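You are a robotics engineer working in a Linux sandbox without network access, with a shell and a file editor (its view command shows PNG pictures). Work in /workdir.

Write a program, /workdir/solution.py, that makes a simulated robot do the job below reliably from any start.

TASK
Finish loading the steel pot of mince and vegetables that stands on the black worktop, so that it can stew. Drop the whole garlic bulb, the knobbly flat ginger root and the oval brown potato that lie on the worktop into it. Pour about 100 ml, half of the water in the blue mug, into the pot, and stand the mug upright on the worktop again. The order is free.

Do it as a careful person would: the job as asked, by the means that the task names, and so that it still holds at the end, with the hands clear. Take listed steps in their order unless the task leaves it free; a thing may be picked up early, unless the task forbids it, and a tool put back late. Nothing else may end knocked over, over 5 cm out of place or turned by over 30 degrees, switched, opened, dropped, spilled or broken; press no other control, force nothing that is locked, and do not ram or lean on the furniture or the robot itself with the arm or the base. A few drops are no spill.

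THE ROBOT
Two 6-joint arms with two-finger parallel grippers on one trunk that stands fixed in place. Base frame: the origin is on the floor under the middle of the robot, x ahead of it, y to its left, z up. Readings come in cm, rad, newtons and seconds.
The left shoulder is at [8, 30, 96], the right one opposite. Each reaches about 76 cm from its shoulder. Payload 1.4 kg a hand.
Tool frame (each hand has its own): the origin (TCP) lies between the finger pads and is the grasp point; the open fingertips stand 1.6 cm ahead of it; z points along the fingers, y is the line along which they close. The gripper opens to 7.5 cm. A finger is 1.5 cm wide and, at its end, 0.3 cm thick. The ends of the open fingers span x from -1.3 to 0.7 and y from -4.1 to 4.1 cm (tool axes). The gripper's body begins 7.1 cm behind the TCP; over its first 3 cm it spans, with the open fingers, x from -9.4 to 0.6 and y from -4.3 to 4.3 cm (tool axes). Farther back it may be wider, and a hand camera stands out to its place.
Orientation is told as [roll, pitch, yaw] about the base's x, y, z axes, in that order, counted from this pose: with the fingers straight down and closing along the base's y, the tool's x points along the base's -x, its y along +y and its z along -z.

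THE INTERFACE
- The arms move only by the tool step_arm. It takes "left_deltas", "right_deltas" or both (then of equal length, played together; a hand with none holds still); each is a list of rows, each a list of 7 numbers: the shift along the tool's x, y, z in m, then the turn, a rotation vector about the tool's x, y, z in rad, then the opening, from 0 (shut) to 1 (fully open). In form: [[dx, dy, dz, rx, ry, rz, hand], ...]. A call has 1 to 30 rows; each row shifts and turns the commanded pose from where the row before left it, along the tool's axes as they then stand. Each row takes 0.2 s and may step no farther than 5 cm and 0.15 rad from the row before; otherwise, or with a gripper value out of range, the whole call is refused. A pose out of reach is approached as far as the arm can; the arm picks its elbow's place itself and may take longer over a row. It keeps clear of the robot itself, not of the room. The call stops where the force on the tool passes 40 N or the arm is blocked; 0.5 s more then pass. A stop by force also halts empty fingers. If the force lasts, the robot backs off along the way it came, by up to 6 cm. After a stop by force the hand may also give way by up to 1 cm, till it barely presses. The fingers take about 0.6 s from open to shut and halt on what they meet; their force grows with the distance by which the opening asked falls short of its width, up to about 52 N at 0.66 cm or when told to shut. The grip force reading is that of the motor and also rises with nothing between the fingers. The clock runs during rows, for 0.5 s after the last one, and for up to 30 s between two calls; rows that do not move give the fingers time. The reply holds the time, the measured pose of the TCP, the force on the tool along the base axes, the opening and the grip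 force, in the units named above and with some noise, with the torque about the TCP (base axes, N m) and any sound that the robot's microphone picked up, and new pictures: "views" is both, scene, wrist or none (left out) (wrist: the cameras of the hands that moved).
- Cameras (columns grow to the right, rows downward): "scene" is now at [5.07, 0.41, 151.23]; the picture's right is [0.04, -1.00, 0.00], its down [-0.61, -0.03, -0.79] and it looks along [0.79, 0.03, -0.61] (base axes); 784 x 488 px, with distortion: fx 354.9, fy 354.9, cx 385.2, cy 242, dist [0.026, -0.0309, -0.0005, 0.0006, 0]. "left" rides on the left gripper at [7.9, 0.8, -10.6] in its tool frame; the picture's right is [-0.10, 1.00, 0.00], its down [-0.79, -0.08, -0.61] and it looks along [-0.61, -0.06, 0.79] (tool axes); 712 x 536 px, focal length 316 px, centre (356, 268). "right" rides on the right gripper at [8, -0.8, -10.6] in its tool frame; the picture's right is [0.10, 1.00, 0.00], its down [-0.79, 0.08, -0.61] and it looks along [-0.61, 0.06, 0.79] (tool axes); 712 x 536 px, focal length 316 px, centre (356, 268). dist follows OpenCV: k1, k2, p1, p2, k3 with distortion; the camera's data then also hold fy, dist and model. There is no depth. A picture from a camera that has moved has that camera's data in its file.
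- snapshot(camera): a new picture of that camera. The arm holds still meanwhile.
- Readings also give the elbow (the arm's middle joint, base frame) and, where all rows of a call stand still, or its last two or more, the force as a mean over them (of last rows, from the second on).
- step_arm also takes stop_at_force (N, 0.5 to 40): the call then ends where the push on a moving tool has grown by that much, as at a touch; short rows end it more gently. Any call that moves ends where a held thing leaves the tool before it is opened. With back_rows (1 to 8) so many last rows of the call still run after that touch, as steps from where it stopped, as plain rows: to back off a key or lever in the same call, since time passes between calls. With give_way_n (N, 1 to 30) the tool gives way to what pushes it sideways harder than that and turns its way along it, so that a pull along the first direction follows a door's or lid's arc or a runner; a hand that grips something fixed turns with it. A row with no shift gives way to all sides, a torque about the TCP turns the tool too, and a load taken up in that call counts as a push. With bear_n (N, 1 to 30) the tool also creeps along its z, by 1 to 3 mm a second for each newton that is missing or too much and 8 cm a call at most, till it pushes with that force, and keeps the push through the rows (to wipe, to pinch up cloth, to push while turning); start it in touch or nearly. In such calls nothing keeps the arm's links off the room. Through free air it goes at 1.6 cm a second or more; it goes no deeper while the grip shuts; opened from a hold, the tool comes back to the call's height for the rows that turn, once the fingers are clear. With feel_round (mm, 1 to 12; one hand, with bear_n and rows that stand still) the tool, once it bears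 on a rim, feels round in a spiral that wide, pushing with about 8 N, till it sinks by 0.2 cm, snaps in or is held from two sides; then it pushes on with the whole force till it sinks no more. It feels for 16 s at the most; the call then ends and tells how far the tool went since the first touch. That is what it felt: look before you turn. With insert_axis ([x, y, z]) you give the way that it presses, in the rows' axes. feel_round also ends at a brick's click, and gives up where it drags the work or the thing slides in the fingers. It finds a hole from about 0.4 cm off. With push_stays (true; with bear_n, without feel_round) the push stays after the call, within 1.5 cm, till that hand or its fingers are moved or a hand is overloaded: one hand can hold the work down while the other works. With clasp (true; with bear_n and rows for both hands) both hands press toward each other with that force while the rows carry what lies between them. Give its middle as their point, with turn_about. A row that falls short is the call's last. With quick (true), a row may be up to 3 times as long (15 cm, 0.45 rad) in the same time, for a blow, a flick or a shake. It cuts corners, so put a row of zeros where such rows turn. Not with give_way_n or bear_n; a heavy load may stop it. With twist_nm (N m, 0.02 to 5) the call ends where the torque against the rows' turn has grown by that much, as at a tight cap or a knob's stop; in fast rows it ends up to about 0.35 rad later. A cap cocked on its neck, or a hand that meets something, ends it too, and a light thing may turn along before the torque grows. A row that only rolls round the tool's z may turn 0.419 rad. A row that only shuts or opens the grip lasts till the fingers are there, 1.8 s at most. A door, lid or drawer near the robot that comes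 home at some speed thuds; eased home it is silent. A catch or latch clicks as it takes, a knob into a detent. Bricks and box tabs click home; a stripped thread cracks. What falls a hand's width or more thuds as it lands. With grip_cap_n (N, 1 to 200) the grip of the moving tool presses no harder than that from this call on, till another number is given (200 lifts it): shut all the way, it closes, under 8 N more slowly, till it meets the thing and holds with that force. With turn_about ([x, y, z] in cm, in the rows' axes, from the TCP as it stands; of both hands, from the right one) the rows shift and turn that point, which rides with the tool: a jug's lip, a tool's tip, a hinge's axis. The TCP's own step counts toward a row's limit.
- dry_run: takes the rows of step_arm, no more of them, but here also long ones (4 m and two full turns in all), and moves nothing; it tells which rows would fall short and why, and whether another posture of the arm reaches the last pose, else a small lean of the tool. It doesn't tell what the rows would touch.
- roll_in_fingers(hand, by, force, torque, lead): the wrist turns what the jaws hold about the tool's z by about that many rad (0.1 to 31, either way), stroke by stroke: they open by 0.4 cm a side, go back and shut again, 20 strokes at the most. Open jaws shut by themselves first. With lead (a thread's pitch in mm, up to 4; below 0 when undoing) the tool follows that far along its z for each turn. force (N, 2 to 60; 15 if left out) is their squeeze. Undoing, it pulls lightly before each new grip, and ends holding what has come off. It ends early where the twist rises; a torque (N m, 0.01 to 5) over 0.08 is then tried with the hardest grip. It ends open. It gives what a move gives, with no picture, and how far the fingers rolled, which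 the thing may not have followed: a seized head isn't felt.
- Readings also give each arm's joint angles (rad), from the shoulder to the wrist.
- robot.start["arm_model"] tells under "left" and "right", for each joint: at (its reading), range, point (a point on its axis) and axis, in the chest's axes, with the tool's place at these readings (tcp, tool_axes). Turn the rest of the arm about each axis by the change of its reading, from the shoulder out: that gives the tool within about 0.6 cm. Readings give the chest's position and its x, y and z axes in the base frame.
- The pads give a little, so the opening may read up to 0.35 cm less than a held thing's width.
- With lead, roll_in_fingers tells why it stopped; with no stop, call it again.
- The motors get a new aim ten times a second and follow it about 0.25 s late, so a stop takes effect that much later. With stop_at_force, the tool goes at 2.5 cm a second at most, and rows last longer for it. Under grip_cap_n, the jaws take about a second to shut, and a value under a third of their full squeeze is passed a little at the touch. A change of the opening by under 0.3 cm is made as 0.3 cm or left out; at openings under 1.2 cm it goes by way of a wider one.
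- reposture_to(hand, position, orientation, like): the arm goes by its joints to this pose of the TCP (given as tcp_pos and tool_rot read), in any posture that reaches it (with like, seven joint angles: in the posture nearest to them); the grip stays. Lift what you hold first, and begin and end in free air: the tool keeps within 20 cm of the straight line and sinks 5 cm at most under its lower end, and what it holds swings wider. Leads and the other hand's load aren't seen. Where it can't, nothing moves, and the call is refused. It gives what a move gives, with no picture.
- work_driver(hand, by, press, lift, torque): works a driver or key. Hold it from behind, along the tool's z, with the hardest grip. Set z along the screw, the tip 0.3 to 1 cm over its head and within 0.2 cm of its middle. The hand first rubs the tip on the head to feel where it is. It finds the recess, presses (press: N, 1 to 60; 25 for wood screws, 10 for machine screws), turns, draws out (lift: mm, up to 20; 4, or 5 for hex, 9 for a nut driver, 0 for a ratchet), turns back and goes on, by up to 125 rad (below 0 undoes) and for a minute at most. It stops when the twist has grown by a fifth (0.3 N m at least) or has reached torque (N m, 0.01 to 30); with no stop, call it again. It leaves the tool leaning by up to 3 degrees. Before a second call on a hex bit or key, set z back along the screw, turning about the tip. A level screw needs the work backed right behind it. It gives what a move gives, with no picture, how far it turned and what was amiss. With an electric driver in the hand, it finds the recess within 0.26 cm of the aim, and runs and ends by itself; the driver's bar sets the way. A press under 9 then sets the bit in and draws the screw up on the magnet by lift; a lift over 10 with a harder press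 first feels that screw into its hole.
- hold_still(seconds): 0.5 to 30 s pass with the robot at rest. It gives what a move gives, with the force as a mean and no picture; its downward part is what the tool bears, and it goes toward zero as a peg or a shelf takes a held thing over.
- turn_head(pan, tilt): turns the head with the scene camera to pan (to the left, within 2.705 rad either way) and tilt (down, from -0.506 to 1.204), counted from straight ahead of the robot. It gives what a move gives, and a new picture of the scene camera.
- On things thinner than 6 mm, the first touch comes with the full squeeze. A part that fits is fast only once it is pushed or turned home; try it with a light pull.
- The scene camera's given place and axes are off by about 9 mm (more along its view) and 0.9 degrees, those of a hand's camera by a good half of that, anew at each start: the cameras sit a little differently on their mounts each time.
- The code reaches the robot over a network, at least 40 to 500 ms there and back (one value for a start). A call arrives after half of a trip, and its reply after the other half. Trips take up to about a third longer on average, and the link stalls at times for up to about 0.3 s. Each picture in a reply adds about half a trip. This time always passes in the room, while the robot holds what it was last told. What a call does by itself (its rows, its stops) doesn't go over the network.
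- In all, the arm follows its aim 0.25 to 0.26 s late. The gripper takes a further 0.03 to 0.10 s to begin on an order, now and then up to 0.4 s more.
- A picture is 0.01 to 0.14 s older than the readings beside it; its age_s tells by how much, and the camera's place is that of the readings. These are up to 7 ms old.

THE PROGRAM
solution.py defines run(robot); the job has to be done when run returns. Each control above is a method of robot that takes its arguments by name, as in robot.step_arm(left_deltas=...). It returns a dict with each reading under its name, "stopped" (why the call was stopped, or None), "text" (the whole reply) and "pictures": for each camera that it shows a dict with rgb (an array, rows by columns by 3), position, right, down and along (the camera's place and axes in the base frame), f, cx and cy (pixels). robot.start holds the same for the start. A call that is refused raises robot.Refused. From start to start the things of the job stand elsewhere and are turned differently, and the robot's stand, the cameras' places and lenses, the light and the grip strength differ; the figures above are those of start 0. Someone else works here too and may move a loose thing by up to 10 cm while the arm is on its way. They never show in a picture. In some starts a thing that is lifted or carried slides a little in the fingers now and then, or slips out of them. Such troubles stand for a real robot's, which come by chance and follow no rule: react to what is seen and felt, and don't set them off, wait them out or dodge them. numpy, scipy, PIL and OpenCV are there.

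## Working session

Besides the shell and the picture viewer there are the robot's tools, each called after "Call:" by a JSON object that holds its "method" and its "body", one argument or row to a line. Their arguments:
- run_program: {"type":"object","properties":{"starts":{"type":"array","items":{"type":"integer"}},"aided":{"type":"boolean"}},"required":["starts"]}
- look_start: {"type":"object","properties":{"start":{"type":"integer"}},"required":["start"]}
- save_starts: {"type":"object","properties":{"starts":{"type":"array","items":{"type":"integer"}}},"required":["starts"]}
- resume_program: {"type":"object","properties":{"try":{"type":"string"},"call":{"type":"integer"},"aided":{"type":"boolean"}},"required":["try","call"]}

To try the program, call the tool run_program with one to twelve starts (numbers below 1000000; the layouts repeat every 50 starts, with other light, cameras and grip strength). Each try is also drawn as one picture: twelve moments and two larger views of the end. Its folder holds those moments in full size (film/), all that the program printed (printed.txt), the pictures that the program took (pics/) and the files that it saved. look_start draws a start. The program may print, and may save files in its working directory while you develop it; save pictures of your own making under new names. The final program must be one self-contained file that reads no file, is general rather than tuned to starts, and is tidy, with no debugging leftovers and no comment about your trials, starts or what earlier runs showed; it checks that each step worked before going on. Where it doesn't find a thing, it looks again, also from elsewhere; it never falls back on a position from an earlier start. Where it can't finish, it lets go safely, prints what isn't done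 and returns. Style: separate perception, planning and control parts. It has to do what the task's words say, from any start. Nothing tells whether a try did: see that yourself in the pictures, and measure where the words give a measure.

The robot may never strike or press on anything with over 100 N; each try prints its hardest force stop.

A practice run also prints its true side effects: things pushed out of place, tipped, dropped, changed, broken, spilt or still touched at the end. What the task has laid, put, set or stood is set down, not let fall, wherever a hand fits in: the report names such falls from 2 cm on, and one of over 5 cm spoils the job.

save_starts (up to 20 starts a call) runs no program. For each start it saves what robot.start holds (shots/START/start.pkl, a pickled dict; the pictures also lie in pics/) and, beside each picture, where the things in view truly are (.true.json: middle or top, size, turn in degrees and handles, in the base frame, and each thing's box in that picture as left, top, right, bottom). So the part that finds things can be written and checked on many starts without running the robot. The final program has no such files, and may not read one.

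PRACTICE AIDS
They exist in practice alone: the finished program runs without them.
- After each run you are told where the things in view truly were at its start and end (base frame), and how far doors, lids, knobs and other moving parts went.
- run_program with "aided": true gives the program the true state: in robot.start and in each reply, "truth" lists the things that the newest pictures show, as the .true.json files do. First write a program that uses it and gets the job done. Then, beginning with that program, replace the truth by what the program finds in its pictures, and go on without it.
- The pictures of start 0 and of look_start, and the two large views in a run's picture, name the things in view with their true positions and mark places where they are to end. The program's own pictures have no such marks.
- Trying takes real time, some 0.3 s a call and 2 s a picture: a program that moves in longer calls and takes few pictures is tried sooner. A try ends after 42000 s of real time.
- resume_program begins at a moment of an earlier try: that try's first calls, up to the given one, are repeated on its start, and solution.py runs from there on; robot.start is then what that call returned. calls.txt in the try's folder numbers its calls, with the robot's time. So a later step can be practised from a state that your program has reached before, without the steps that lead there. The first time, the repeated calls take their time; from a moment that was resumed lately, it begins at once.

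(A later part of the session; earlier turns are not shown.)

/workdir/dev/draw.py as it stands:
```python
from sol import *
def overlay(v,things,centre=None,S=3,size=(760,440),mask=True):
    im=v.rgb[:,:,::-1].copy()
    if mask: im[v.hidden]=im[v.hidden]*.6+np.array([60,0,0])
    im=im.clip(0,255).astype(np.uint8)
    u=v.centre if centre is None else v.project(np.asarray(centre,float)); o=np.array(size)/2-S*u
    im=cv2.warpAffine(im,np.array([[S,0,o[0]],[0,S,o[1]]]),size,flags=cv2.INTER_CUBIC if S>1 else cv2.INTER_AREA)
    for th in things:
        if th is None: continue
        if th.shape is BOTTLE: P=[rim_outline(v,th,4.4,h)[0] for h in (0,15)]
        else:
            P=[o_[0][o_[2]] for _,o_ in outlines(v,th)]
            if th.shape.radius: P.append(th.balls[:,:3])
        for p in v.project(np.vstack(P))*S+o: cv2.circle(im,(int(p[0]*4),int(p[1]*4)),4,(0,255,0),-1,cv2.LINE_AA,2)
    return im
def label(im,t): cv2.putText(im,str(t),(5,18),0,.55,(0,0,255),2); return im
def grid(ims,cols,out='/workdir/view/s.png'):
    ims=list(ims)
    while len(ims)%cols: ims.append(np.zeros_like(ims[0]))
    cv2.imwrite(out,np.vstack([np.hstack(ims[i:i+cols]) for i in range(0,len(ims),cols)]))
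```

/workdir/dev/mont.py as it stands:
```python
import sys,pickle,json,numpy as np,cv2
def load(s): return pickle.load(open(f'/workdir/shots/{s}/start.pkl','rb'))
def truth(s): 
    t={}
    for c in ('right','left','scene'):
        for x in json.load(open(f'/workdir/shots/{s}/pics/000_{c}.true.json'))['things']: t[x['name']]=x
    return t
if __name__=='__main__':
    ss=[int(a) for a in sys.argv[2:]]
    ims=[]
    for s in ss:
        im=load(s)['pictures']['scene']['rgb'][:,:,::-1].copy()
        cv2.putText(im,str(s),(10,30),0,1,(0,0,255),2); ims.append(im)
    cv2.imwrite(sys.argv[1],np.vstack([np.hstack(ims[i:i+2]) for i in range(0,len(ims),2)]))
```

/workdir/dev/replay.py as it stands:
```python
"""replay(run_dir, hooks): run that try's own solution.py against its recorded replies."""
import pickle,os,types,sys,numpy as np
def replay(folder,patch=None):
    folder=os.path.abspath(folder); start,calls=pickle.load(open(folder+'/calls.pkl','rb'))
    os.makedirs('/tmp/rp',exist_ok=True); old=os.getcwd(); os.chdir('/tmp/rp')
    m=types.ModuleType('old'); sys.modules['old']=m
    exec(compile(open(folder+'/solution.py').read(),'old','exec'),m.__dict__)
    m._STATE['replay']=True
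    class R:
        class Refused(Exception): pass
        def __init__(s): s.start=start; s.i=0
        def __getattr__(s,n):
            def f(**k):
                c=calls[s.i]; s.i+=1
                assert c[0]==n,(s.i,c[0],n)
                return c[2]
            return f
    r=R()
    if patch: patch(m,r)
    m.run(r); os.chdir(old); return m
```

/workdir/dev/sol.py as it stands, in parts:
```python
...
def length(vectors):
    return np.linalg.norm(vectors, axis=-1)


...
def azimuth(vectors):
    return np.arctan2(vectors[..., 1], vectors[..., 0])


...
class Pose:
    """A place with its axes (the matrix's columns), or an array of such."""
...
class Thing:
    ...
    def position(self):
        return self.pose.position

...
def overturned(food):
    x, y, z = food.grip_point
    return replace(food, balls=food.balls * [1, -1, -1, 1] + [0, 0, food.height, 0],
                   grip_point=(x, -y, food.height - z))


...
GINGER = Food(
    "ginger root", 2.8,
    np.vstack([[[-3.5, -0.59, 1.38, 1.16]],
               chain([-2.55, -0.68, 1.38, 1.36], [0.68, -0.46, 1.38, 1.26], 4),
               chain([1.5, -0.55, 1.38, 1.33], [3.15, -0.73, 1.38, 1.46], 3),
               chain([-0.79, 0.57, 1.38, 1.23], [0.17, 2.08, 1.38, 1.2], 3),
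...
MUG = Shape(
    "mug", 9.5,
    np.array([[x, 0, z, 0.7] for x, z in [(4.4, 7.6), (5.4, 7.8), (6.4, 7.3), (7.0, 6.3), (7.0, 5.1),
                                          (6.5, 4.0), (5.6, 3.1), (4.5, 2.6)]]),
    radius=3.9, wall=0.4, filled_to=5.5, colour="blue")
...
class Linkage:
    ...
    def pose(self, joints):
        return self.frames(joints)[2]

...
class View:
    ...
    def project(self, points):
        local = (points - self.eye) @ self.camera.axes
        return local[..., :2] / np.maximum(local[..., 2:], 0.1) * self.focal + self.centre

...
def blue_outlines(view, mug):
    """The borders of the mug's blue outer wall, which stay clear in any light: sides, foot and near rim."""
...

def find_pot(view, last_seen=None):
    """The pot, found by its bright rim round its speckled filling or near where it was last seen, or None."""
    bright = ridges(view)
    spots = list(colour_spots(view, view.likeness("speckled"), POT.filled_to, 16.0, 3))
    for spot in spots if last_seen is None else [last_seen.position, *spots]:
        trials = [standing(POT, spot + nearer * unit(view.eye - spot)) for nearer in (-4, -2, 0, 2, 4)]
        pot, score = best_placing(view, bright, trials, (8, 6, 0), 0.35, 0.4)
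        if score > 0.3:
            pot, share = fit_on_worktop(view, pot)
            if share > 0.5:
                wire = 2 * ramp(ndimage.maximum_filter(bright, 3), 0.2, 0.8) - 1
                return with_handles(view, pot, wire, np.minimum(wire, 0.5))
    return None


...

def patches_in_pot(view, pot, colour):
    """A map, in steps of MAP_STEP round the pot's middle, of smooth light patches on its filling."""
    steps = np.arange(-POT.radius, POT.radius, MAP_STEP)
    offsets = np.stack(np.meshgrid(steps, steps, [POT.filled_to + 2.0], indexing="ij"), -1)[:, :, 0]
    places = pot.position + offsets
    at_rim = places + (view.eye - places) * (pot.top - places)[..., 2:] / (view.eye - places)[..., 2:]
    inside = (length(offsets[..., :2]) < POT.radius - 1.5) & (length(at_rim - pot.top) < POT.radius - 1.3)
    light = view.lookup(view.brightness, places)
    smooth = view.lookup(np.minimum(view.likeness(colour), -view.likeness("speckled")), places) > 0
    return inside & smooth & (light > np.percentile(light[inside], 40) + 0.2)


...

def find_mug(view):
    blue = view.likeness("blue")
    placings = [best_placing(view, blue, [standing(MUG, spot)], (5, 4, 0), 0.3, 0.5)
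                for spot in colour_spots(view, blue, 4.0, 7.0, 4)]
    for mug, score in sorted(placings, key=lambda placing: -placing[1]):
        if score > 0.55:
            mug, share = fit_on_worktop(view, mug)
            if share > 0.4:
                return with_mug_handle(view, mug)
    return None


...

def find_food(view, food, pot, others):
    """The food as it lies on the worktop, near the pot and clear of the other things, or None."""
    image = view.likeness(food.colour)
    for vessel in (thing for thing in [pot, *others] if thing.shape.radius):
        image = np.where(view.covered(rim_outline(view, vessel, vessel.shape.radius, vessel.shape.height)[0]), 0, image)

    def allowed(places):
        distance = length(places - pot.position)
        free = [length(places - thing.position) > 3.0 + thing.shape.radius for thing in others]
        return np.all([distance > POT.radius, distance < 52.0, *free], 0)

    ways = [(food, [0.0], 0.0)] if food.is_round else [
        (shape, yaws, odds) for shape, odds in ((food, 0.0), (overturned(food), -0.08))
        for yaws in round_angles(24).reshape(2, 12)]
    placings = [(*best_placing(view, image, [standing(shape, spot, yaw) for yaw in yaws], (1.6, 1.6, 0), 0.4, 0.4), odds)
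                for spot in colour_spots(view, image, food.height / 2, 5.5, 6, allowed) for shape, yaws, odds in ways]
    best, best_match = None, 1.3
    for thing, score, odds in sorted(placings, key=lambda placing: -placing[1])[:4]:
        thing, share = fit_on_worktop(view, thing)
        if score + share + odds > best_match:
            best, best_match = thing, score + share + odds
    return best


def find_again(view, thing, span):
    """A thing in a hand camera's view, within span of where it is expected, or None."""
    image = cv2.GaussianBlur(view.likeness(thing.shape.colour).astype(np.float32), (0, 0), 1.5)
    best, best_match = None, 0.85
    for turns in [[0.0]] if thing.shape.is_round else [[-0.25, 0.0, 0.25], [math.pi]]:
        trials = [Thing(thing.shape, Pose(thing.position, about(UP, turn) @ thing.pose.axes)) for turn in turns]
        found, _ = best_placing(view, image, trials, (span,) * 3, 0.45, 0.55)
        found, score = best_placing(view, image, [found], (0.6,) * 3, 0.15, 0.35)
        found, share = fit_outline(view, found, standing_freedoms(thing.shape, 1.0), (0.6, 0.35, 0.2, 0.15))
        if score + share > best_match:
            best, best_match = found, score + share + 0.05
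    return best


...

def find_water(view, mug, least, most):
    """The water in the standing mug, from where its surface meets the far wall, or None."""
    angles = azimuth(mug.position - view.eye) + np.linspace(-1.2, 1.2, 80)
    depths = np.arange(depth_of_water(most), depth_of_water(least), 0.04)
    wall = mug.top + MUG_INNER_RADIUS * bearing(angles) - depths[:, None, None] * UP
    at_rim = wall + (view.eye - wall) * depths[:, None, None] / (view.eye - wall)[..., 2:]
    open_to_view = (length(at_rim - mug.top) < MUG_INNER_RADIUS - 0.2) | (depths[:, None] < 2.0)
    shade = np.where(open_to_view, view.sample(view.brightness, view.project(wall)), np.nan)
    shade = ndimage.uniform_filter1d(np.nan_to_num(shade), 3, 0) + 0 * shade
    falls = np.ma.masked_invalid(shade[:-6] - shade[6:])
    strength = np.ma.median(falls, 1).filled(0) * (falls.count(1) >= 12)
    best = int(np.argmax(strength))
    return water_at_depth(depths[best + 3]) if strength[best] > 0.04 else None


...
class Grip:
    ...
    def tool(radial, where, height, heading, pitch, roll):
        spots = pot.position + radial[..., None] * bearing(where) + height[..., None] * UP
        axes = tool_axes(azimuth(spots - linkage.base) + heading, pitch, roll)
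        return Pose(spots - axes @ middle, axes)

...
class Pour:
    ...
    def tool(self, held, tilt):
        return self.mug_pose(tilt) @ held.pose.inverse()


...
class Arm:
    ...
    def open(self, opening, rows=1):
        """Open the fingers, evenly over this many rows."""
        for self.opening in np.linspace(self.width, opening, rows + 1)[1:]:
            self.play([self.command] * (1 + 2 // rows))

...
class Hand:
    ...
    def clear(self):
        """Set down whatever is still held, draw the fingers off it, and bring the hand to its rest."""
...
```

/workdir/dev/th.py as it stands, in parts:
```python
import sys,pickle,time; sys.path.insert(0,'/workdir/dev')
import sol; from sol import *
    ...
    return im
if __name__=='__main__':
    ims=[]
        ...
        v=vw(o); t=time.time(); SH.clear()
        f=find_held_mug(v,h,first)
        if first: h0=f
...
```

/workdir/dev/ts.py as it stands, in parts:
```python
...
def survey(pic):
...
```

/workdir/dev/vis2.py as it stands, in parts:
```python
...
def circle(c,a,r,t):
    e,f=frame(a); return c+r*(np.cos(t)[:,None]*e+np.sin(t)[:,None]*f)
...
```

```bash
cd /workdir; cat dev/grab_held.py dev/th.py | head -50; cat > dev/grab.py <<'E'
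"""grab.py folder: pickle the inputs of the perception calls of a run (plain data) to folder/inputs.pkl"""
import sys,pickle; sys.path.insert(0,'/workdir/dev')
from replay import replay
import numpy as np
def plain(m,x):
    if isinstance(x,m.View): return ('view',dict(rgb=x.rgb.astype(np.float16),focal=x.focal,centre=x.centre,hidden=x.hidden.copy(),cam=(x.camera.position.copy(),x.camera.axes.copy())))
    if isinstance(x,m.Thing): return ('thing',x.shape.name,x.shape not in (m.POT,m.MUG,m.BOTTLE,*m.FOODS),x.pose.position.copy(),x.pose.axes.copy())
    if isinstance(x,m.Shape): return ('shape',x.name)
    if isinstance(x,list): return ('list',[plain(m,y) for y in x])
    return ('raw',x)
def grab(folder,names=('find_held_mug','find_again','find_pot','find_water','patches_in_pot','find_food','find_mug')):
    out=[]
    def patch(m,r):
        for n in names:
            def w(f,n=n):
                def g(*a):
                    args=[plain(m,x) for x in a]; res=f(*a)
                    h=[h for h in m._STATE['job'].hands if h.held is not None]
                    out.append(dict(fn=n,i=r.i,args=args,res=plain(m,res),truth=m._STATE.get('truth'),tool=(h[0].arm.tool.position,h[0].arm.tool.axes) if h else None)); return res
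                return g
            setattr(m,n,w(getattr(m,n)))
    replay(folder,patch); pickle.dump(out,open(folder+'/inputs.pkl','wb'))
def inputs(folder,fn):
    import sol
    sh={s.name:s for s in (sol.POT,sol.MUG,sol.BOTTLE,*sol.FOODS)}
    def back(x):
        if x[0]=='view':
            v=object.__new__(sol.View); d=x[1]; v.rgb=d['rgb'].astype(np.float32); v.focal=d['focal']; v.centre=d['centre']; v.hidden=d['hidden']; v.camera=sol.Pose(*d['cam']); return v
        if x[0]=='thing': return sol.Thing(sol.overturned(sh[x[1]]) if x[2] else sh[x[1]],sol.Pose(x[3],x[4]))
        if x[0]=='shape': return sh[x[1]]
        if x[0]=='list': return [back(y) for y in x[1]]
        return x[1]
    return [dict(c,args=[back(a) for a in c['args']],res=back(c['res'])) for c in pickle.load(open(folder+'/inputs.pkl','rb')) if c['fn']==fn]
if __name__=='__main__':
    for f in sys.argv[1:]: grab(f)
E
export OMP_NUM_THREADS=1; python3 dev/grab.py runs/011_start50 runs/011_start14 >/dev/null & python3 dev/grab.py runs/011_start54 runs/011_start18 >/dev/null; wait; python3 - <<'E'
import sys; sys.path.insert(0,'dev')
from draw import *; from grab import inputs
def ov(v,ths):
    im=overlay(v,[],None,1,(712,536))
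    for th,col in zip(ths,((0,0,255),(0,255,0))):
        if th is None: continue
        for p in v.project(np.vstack([o[0][o[2]] for _,o in blue_outlines(v,th)])): cv2.circle(im,(int(p[0]),int(p[1])),2,col,-1)
    return im[:440,60:660].copy()
ims=[]
for f,i in (('011_start50',92),('011_start50',111),('011_start54',95),('011_start18',74)):
    c=[c for c in inputs('runs/'+f,'find_held_mug') if c['i']==i][0]; ims.append(label(ov(c['args'][0],[c['args'][1],c['res']]),f'{f} {i}'))
c=[c for c in inputs('runs/011_start14','find_again') if c['res'] is None][0]; ims.append(label(overlay(c['args'][0],[c['args'][1]],c['args'][1].position,1.5,(600,440)),'ginger'))
c=[c for c in inputs('runs/011_start14','find_food') if c['i']>41 and c['args'][1] is GINGER][0]; ims.append(label(overlay(c['args'][0],[c['res']],c['res'].position,6,(600,440)),'ginger head'))
grid(ims,3)
E
```

```text
import sys,pickle; sys.path.insert(0,'/workdir/dev')
from replay import replay
out=[]
def patch(m,r):
    f=m.find_held_mug
    look=m.Arm.look; S={}
    def lk(a): S['a']=a; return look(a)
    m.Arm.look=lk
    def g(view,mug):
        a=S['a']; h=a.tool.inverse()@mug.pose
        out.append(dict(i=r.i,pic=a.reply['pictures'][a.side],mount=(a.mount.position,a.mount.axes),tool=(a.tool.position,a.tool.axes),held=(h.position,h.axes),width=a.width,truth=m._truth('mug')))
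        return f(view,mug)
    m.find_held_mug=g
replay(sys.argv[1],patch); pickle.dump(out,open('/workdir/dev/held7.pkl','wb')); print(len(out),[o['i'] for o in out]); print(out[0]['truth'])
import sys,pickle,time; sys.path.insert(0,'/workdir/dev')
import sol; from sol import *
from draw import *
np.set_printoptions(suppress=True,precision=2,linewidth=200)
D=pickle.load(open('/workdir/dev/held7.pkl','rb'))
def vw(o):
    v=View(o['pic']); v.camera=Pose(*o['mount']); hide_hand(v,Pose(np.zeros(3),np.eye(3)),o['width']); return v
def ov(v,th,S=1.6,size=(520,440)):
    im=v.rgb[:,:,::-1].clip(0,255).astype(np.uint8).copy()
    u=v.project(th.position+5*th.pose.z); o=np.array(size)/2-S*u
    im=cv2.warpAffine(im,np.array([[S,0,o[0]],[0,S,o[1]]]),size,flags=cv2.INTER_CUBIC)
    P=np.vstack([o_[0][o_[2]] for _,o_ in blue_outlines(v,th)]+[th.balls[:,:3]])
    for p in v.project(P)*S+o: cv2.circle(im,(int(p[0]*4),int(p[1]*4)),5,(0,255,0),-1,cv2.LINE_AA,2)
    return im
if __name__=='__main__':
    ims=[]
    fo=sol.fit_outline; SH=[]
    def g(*a,**k): r=fo(*a,**k); SH.append(round(float(r[1]),2)); return r
    sol.fit_outline=g
    for o in D:
        first=o['i'] in(61,101,134)
        if first: h=Thing(MUG,Pose(*o['held']))
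        v=vw(o); t=time.time(); SH.clear()
        f=find_held_mug(v,h,first)
        if first: h0=f
        print(o['i'],'top',(h0.pose.inverse()@f.pose).carry(np.array([9.5*UP]))[0]-9.5*UP,'rot(tool)',np.degrees(rotation_vector(f.pose.axes@h0.pose.axes.T)),'tilt %.1f'%np.degrees(angle_between((Pose(*o['tool'])@f.pose).z,UP)),o['truth']['tilt'],'share',SH,'%.1fs'%(time.time()-t),'depth %.2f'%dot(f.top-FINGERTIP,f.pose.z),o['width'])
        if o['i'] in(63,66,71,76,149,153): ims.append(label(ov(v,f),o['i']))
        h=f
    grid(ims,3)
```

View /workdir/view/s.png

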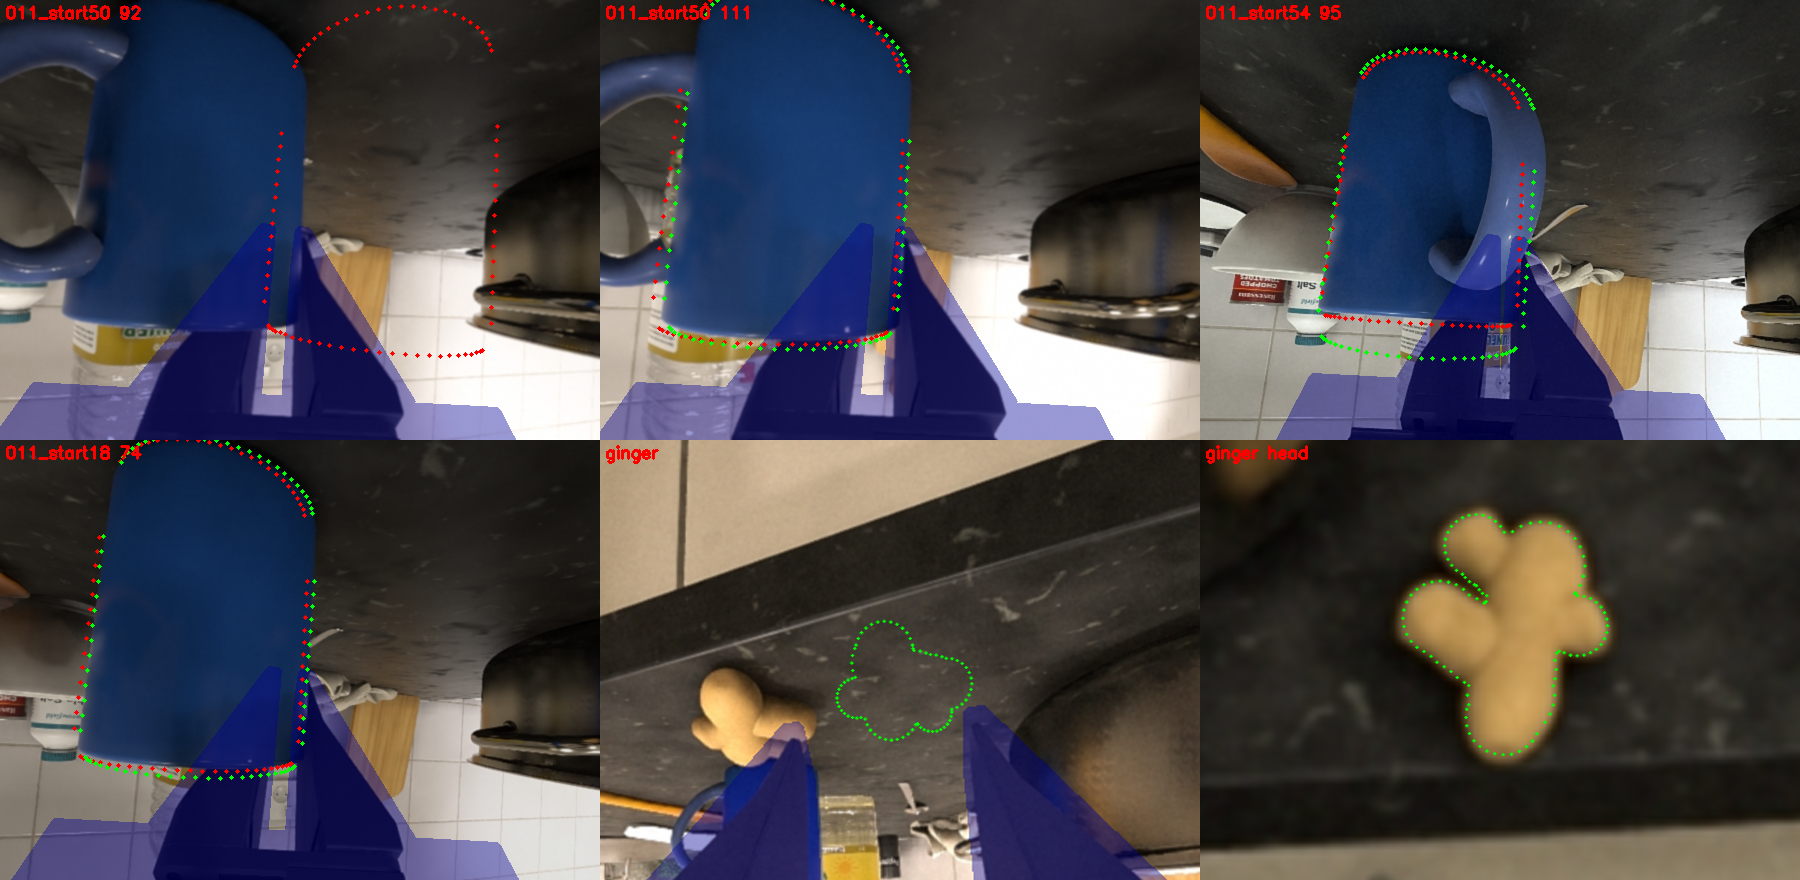

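```bash
cd /workdir; awk -F'[][|]' '$2>=76 && $2<=92' runs/011_start50/dbg.txt | cut -c1-150 | sed 's/  */ /g' | grep -v ' go ' ; cat > dev/ta.py <<'E'
import sys,glob; sys.path.insert(0,'/workdir/dev')
from draw import *; from grab import inputs
import sol
LOG=[]
def spy(n,f):
    o=getattr(sol,n)
    def g(*a,**k): r=o(*a,**k); LOG.append(f(r)); return r
    setattr(sol,n,g)
spy('best_placing',lambda r:round(r[1],2)); spy('fit_outline',lambda r:round(float(r[1]),2))
if __name__=='__main__':
  ims=[]
  for f in sys.argv[1:]:
    for c in inputs(f,'find_again'):
        v,t,span=c['args'][:3]; LOG.clear(); r=find_again(v,t,span)
        k=max(range(len(LOG)//3),key=lambda k:LOG[3*k+1]+LOG[3*k+2])
        print(f[-7:],c['i'],t.shape.name[:3],LOG[3*k+1:3*k+3],None if r is None else round(float(length(r.position-t.position)),1),end=' | ')
        if f.endswith('50') and t.shape is MUG and c['i']<92: ims.append(label(overlay(v,[r],None,.84,(600,440)),c['i']))
    print()
  if ims: grid(ims,3)
E
python3 dev/ta.py runs/011_start50 runs/011_start18 runs/011_start14 runs/011_start54 | sed 's/start[0-9]* //g'
```

```text
[76|203s] patch garlic bulb 22.8125
[76|203s] survey {'pot': (65.0, 9.6, 90), 'mug': (66.1, -15.5, -99), 'oil bo': (77.9, -22.5, 0)} in pot {'potato': (63.7, 9.6), 'ginger': (67.8, 6.6),
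[77|206s] survey {'pot': (65.1, 9.5, 90), 'mug': (66.2, -15.7, -99), 'oil bo': (77.9, -22.5, 0)} in pot {'potato': (63.7, 9.6), 'ginger': (67.8, 6.6),
[79|213s] learn r rot [-0.1 0.6 -0.2] sd [0.3 0.4 0.5] off [-0.4 0.7 0.4 2.3 1.5 1.4] base [ 1.77 -1. -0.02]
[79|213s] learn r pos [ 0.23 -0.36 -0.25] off [-0.5 1. 0.4 2.2 1.6 1.4] base [ 1.8 -1.15 -0.09]
[79|213s] water 205 depth 3.58
[79|213s] pour rating right 9.2 wrist offset 2.2
[81|227s] learn r rot [ 0.2 0.1 -0.3] sd [0.3 0.4 0.7] off [-0.5 1. 0.4 2.2 1.6 1.3] base [ 1.8 -1.15 -0.08]
[81|227s] learn r pos [-0.07 0.45 0.34] off [-0.4 0.8 0.3 2.4 1.6 1.3] base [ 1.83 -1.02 0.06]
[85|234s] learn r rot [-0.2 -0.3 0.4] sd [0.3 0.3 0.7] off [-0.3 0.8 0.2 2.3 1.5 1.4] base [ 1.81 -1.03 0.03]
[85|234s] learn r pos [ 0.16 -0.55 0.07] off [-0.5 0.8 0.2 2.3 1.5 1.5] base [ 1.87 -1.18 0.06]
[90|242s] reached mug right q [11.4 44.3 52.4 32.7 3.1 2.5] cost 1.09 pitch 50.0
[91|244s] shut 1.2 52.2
[92|245s] learn r rot [0.3 0.3 0.4] sd [0.3 0.4 0.7] off [-0.4 0.8 0.2 2.4 1.7 1.4] base [ 1.88 -1.23 0.09]
[92|245s] held: NOT SEEN
[92|245s] MISHAP the mug does not show in the fingers as it should
13 pot [1.0, 0.95] 2.3 | 17 pot [1.0, 0.95] 2.3 | 19 pot [1.0, 0.93] 0.2 | 33 gin [0.97, 0.88] 0.6 | 36 gin [0.9, 0.83] 0.3 | 49 gin [0.83, 0.85] 0.3 | 51 gin [0.88, 0.87] 0.3 | 64 gar [0.87, 0.67] 0.7 | 66 gar [0.73, 0.62] 0.4 | 79 mug [0.75, 0.93] 0.5 | 81 mug [0.75, 0.89] 0.6 | 85 mug [0.73, 0.74] 0.6 | 101 mug [0.65, 0.96] 0.4 | 103 mug [0.85, 0.88] 0.4 | 105 mug [0.82, 0.76] 0.4 | 134 mug [0.5, 0.94] 0.5 | 137 mug [0.75, 0.92] 1.4 | 141 mug [0.82, 0.87] 0.3 | 178 mug [0.59, 0.92] 0.1 | 
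13 pot [0.77, 0.81] 1.8 | 17 pot [0.79, 0.81] 1.7 | 19 pot [0.79, 0.59] 0.1 | 34 gin [0.91, 0.86] 1.2 | 36 gin [0.79, 0.83] 0.3 | 51 gar [0.82, 0.67] 0.7 | 53 gar [0.69, 0.61] 0.3 | 67 mug [0.89, 0.96] 0.8 | 69 mug [0.84, 0.98] 0.4 | 71 mug [0.89, 0.77] 0.2 | 93 mug [0.59, 0.96] 1.0 | 95 mug [0.79, 0.97] 0.5 | 97 mug [0.95, 0.82] 0.3 | 134 mug [0.51, 0.42] 1.1 | 
14 pot [0.89, 0.93] 1.0 | 16 pot [0.81, 0.73] 0.2 | 30 gin [0.94, 0.87] 0.1 | 32 gin [0.89, 0.86] 0.3 | 46 gin [0.18, 0.0] None | 50 gin [0.52, 0.89] 0.3 | 53 gin [0.78, 0.87] 0.2 | 66 gar [0.87, 0.68] 0.7 | 72 gar [0.68, 0.63] 0.3 | 88 mug [0.65, 0.95] 0.7 | 90 mug [0.73, 0.9] 0.1 | 92 mug [0.82, 0.83] 0.2 | 131 mug [0.86, 0.92] 0.3 | 
13 pot [1.0, 0.95] 1.0 | 15 pot [1.0, 0.94] 0.2 | 27 gin [0.86, 0.85] 0.4 | 29 gin [0.82, 0.82] 0.3 | 42 gin [0.91, 0.85] 0.3 | 44 gin [0.81, 0.79] 0.4 | 58 gin [0.88, 0.86] 0.2 | 60 gin [0.84, 0.82] 0.3 | 73 gar [0.78, 0.65] 0.9 | 75 gar [0.55, 0.56] 0.2 | 87 mug [0.6, 0.9] 0.5 | 89 mug [0.97, 0.96] 0.3 | 91 mug [0.96, 0.77] 0.2 | 109 mug [0.64, 0.89] 0.3 | 111 mug [0.92, 0.97] 0.3 | 117 mug [0.91, 0.93] 1.8 | 122 mug [0.71, 0.9] 0.3 | 124 mug [0.9, 0.96] 0.3 | 130 mug [0.83, 0.87] 2.3 | 135 mug [0.64, 0.91] 0.2 | 137 mug [0.84, 0.83] 0.3 | 143 mug [0.8, 0.8] 1.7 | 154 mug [0.88, 0.89] 0.8 | 156 mug [0.84, 0.9] 0.3 | 162 mug [0.86, 0.72] 1.3 | 174 mug [0.75, 0.86] 1.0 | 181 mug [0.8, 0.83] 0.6 | 188 mug [0.78, 0.85] 0.2 | 
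```

View /workdir/view/s.png

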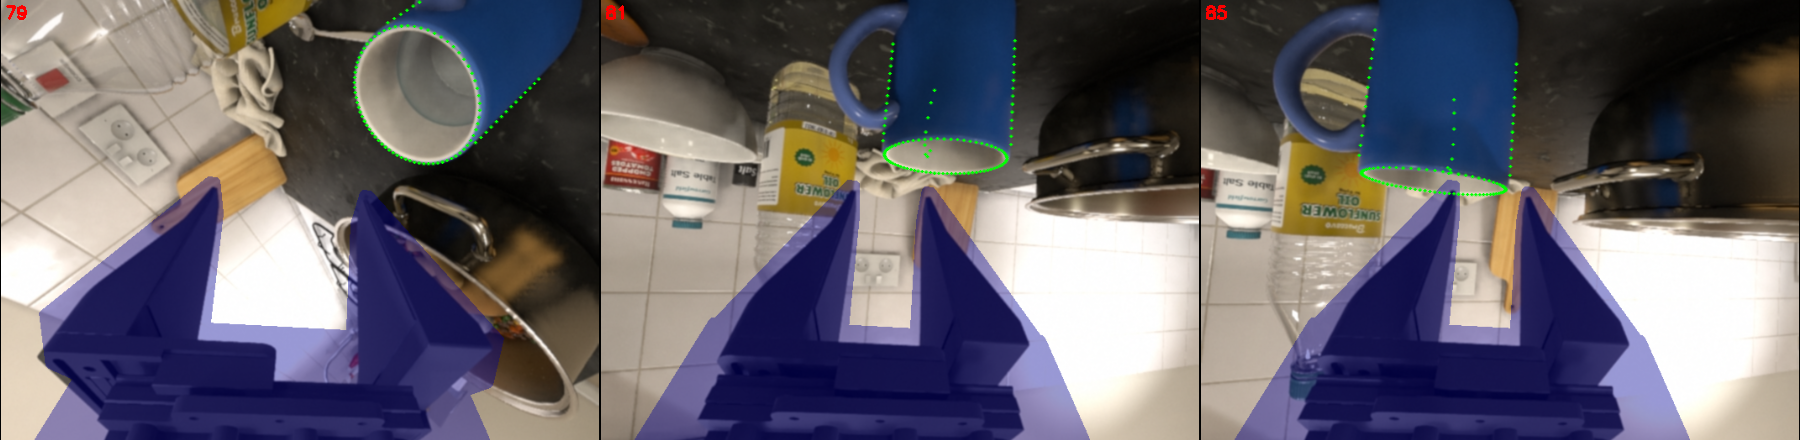

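```bash
cd /workdir; python3 - <<'E'
import sys; sys.path.insert(0,'dev')
from ts import *; from grab import inputs
out=[]
for s in range(20):
    v,o=survey(load(s)['pictures']['scene']); t=truth(s)['mug']
    e=(np.degrees(azimuth(o['mug'].pose.axes[:,0]))-t['yaw']+180)%360-180 if o['mug'] else None
    out.append(f"{t['yaw']:.0f}:{e if e is None else round(e)}")
print(*out)
for f in ('50','18','14','54'):
    out=[]
    for c in inputs('runs/011_start'+f,'find_mug'):
        T=c['truth']; T=T.get('things',T) if isinstance(T,dict) else T; t=[x for x in T if x['name']=='mug']
        if t and c['res'] is not None: out.append(f"{t[0]['yaw']:.0f}:{round((np.degrees(azimuth(c['res'].pose.axes[:,0]))-t[0]['yaw']+180)%360-180)}")
        else: out.append('none')
    print(f,*out)
    print('  pot',[c['res'] is not None for c in inputs('runs/011_start'+f,'find_pot')].count(False))
E
```

```text
-96:0 -151:None -171:-3 -45:-144 166:-1 7:2 65:4 -15:-171 123:0 -93:0 1:128 135:0 -82:-2 -105:-3 -131:-4 97:-1 -17:146 -138:-15 -11:-157 -160:-11
50 -96:-3 -96:-3 -96:-3 -96:-3 -96:-3 -96:-3 -96:-3 -96:-3 -96:-3 -95:-4 -38:-4 -54:0
  pot 0
18 -11:-154 -11:-154 -11:-154 -11:-154 -11:-154 -11:-154 -11:-154 -11:-154 16:-169 7:-160
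  pot 0
14 -131:-4 -131:-4 -131:-4 -131:-4 -131:-4 -131:-4 -131:-4 -131:-4 -131:-4 -136:-2
  pot 0
54 166:-1 166:-1 166:-1 166:-1 166:-1 166:-1 166:-1 166:-1 166:-1 174:0 172:-1 167:-2 157:-1 158:1 159:0 166:-1
  pot 0
```

```bash
cd /workdir; ls; wc -l src/*.py; cat dev/build.py; cat src/00_head.py src/10_geometry.py src/20_things.py
```

```text
dev
pics
runs
shots
solution.py
src
src_v1
src_v2
start0
view
   16 src/00_head.py
  102 src/10_geometry.py
  134 src/20_things.py
  123 src/30_robot.py
  483 src/40_perception.py
  335 src/50_planning.py
  202 src/60_control.py
  448 src/70_job.py
 1843 total
import sys,glob
src=''.join(open(f).read() for f in sorted(glob.glob('/workdir/src/[0-9]*.py'))).rstrip()+'\n'
open('/workdir/dev/sol.py','w').write(src)
if len(sys.argv)>1:
    extra=''.join('\n\n'+open(f'/workdir/dev/{a}.py').read() for a in sys.argv[1:] if a!='final')
    open('/workdir/solution.py','w').write(src+extra)
"""Load a stew pot: put in the garlic, the ginger and the potato, and pour in 100 ml from the mug.

The parts, in order: geometry, models of the things and of the robot, perception, planning, control
and the job itself. Lengths are in cm, angles in rad and volumes in ml, all in the base frame.
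"""
import math
from dataclasses import dataclass, replace
from functools import cached_property

import cv2
import numpy as np
from scipy import ndimage
from scipy.optimize import brentq, least_squares
from scipy.spatial.transform import Rotation


# ======================================================================================
# Geometry
# ======================================================================================

FORWARD, LEFT, UP = np.eye(3)
TURN = 2 * math.pi


def length(vectors):
    return np.linalg.norm(vectors, axis=-1)


def unit(vectors):
    return vectors / np.maximum(length(vectors), 1e-9)[..., None]


def dot(first, second):
    return (first * second).sum(-1)


def level_part(vectors):
    return vectors * np.array([1.0, 1.0, 0.0])


def bearing(angles):
    """Level unit vectors at these angles from straight ahead."""
    angles = np.asarray(angles, float)
    return np.stack([np.cos(angles), np.sin(angles), np.zeros_like(angles)], -1)


def azimuth(vectors):
    return np.arctan2(vectors[..., 1], vectors[..., 0])


def angle_between(first, second):
    return np.arccos(np.clip(dot(unit(first), unit(second)), -1, 1))


def round_angles(count):
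    return np.arange(count) * TURN / count


def rotation(vectors):
    vectors = np.array(vectors, float)
    return Rotation.from_rotvec(vectors.reshape(-1, 3)).as_matrix().reshape(vectors.shape + (3,))


def about(axis, angles):
    return rotation(axis * np.asarray(angles, float)[..., None])


def rotation_vector(matrix):
    return Rotation.from_matrix(matrix).as_rotvec()


def turned(matrices, vectors):
    return (matrices @ np.asarray(vectors, float)[..., None])[..., 0]


def combinations(*values):
    """Every combination of the given values, as one flat array for each argument."""
    return [grid.ravel() for grid in np.meshgrid(*values, indexing="ij")]


def ramp(values, low, high):
    """0 up to low, 1 from high on, and straight in between."""
    return np.clip((values - low) / (high - low), 0, 1)


@dataclass(frozen=True)
class Pose:
    """A place with its axes (the matrix's columns), or an array of such."""
    position: np.ndarray
    axes: np.ndarray

    def __matmul__(self, other):
        return Pose(self.position + turned(self.axes, other.position), self.axes @ other.axes)

    def __getitem__(self, index):
        return Pose(self.position[index], self.axes[index])

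    def inverse(self):
        back = np.swapaxes(self.axes, -1, -2)
        return Pose(-turned(back, self.position), back)

    def shifted(self, shift):
        position = self.position + shift
        return Pose(position, np.broadcast_to(self.axes, position.shape + (3,)))

    def carry(self, points):
        """Where a list of points, given in this pose's own frame, lies."""
        return self.position[..., None, :] + points @ np.swapaxes(self.axes, -1, -2)

    @property
    def z(self):
        return self.axes[..., 2]


def chain(first, last, count):
    return np.linspace(first, last, count)


# ======================================================================================
# Models of the things
# ======================================================================================

WORKTOP_Z = 92.0
NO_BALLS = np.zeros((0, 4))


@dataclass(frozen=True, eq=False)
class Shape:
    """Balls (x, y, z, radius) over the thing's foot, and for a vessel its round wall."""
    name: str
    height: float
    balls: np.ndarray
    radius: float = 0.0
    wall: float = 0.0
    filled_to: float = 0.0
    colour: str = ""
    is_round: bool = True


@dataclass(frozen=True, eq=False)
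class Food(Shape):
    """A food, with the point and the width at which it is gripped along its own y."""
    grip_point: tuple = (0.0, 0.0, 0.0)
    grip_width: float = 0.0


@dataclass(frozen=True, eq=False)
class Thing:
    shape: Shape
    pose: Pose

    @property
    def position(self):
        return self.pose.position

    @property
    def top(self):
        return self.position + self.shape.height * self.pose.z

    @cached_property
    def balls(self):
        return np.c_[self.pose.carry(self.shape.balls[:, :3]), self.shape.balls[:, 3]]


def standing(shape, position, yaw=0.0):
    return Thing(shape, Pose(np.asarray(position, float), about(UP, yaw)))


def overturned(food):
    x, y, z = food.grip_point
    return replace(food, balls=food.balls * [1, -1, -1, 1] + [0, 0, food.height, 0],
                   grip_point=(x, -y, food.height - z))


GARLIC = Food(
    "garlic bulb", 5.1,
    np.vstack([np.c_[0.62 * bearing(round_angles(6))[:, :2], np.full((6, 2), 2.12)],
               [[0, 0, 3.3, 1.1], [0, 0, 4.7, 0.4]]]),
    colour="white", grip_point=(0, 0, 2.2), grip_width=5.4)
POTATO = Food(
    "potato", 5.3,
    np.array([[-1.67, -0.69, 2.2, 2.38], [-1.34, 1.21, 2.62, 2.04], [1.5, -0.36, 2.85, 2.66],
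              [0.63, 0.52, 3.05, 2.46], [-2.02, 0.29, 2.32, 2.46], [2.0, -0.13, 2.98, 2.34],
              [-0.24, -0.51, 2.56, 2.69], [-0.6, 1.06, 2.82, 2.15], [-2.45, -0.51, 2.4, 1.95],
              [-2.18, 0.65, 2.4, 2.22], [2.27, -0.58, 2.92, 2.14], [1.85, 0.66, 3.05, 2.01]]),
    colour="tan", is_round=False, grip_point=(-0.3, 0, 2.6), grip_width=6.4)
GINGER = Food(
    "ginger root", 2.8,
    np.vstack([[[-3.5, -0.59, 1.38, 1.16]],
               chain([-2.55, -0.68, 1.38, 1.36], [0.68, -0.46, 1.38, 1.26], 4),
               chain([1.5, -0.55, 1.38, 1.33], [3.15, -0.73, 1.38, 1.46], 3),
               chain([-0.79, 0.57, 1.38, 1.23], [0.17, 2.08, 1.38, 1.2], 3),
               chain([2.38, 0.62, 1.38, 0.71], [3.61, 1.5, 1.38, 1.04], 3),
               chain([0.7, -1.73, 1.38, 0.84], [0.8, -2.3, 1.38, 0.97], 2)]),
    colour="tan", is_round=False, grip_point=(-2.8, -0.66, 1.38), grip_width=2.7)
FOODS = (POTATO, GINGER, GARLIC)

POT = Shape(
    "pot", 10.7,
    np.array([[side * x, y, 8.3, 0.7] for side in (-1, 1)
              for x, y in [(14.6, -3.7), (15.8, -3.6), (14.6, 3.7), (15.8, 3.6)]
              + [(16.5, y) for y in np.linspace(-2.8, 2.8, 5)]]),
    radius=13.9, wall=1.0, filled_to=3.5)
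MUG = Shape(
    "mug", 9.5,
    np.array([[x, 0, z, 0.7] for x, z in [(4.4, 7.6), (5.4, 7.8), (6.4, 7.3), (7.0, 6.3), (7.0, 5.1),
                                          (6.5, 4.0), (5.6, 3.1), (4.5, 2.6)]]),
    radius=3.9, wall=0.4, filled_to=5.5, colour="blue")
BOTTLE = Shape("oil bottle", 27.3, NO_BALLS, radius=4.4, wall=4.4, filled_to=27.3)

MUG_WHITE_RADIUS = 3.72
MUG_FOOT = (3.5, 0.2)
MUG_INNER_RADIUS = 3.5
MUG_INNER_DEPTH = 8.9
MUG_MASS = 0.3


def water_at_depth(depth):
    """The water in the upright mug when its surface lies this far under the rim."""
    return math.pi * MUG_INNER_RADIUS ** 2 * (MUG_INNER_DEPTH - depth)


def depth_of_water(water):
    return MUG_INNER_DEPTH - water / (math.pi * MUG_INNER_RADIUS ** 2)


def water_kept(tilt):
    """The most water that stays in the mug at this tilt."""
    across = np.linspace(-MUG_INNER_RADIUS, MUG_INNER_RADIUS, 201)
    chord = 2 * np.sqrt(MUG_INNER_RADIUS ** 2 - across ** 2)
    column = np.maximum(MUG_INNER_DEPTH - (across + MUG_INNER_RADIUS) * math.tan(tilt), 0)
    return float((chord * column).sum() * (across[1] - across[0]))


def tilt_keeping(water):
    return brentq(lambda tilt: water_kept(tilt) - np.clip(water, 10, 330), 0, 1.5)


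def mug_load(held, water):
    """The centre of mass of a held mug, and its mass."""
    return np.r_[held.pose.carry(3.8 * UP[None])[0], MUG_MASS + water / 1000]


def carried_balls(thing):
    """Balls that cover a thing, in its own frame."""
    if thing.shape is not MUG:
        return thing.shape.balls
    ring = 2.9 * bearing(round_angles(10))
    rings = [np.c_[ring + z * UP, np.full(10, 1.1)] for z in (1.0, 4.7, 8.5)]
    return np.vstack(rings + [MUG.balls])
```

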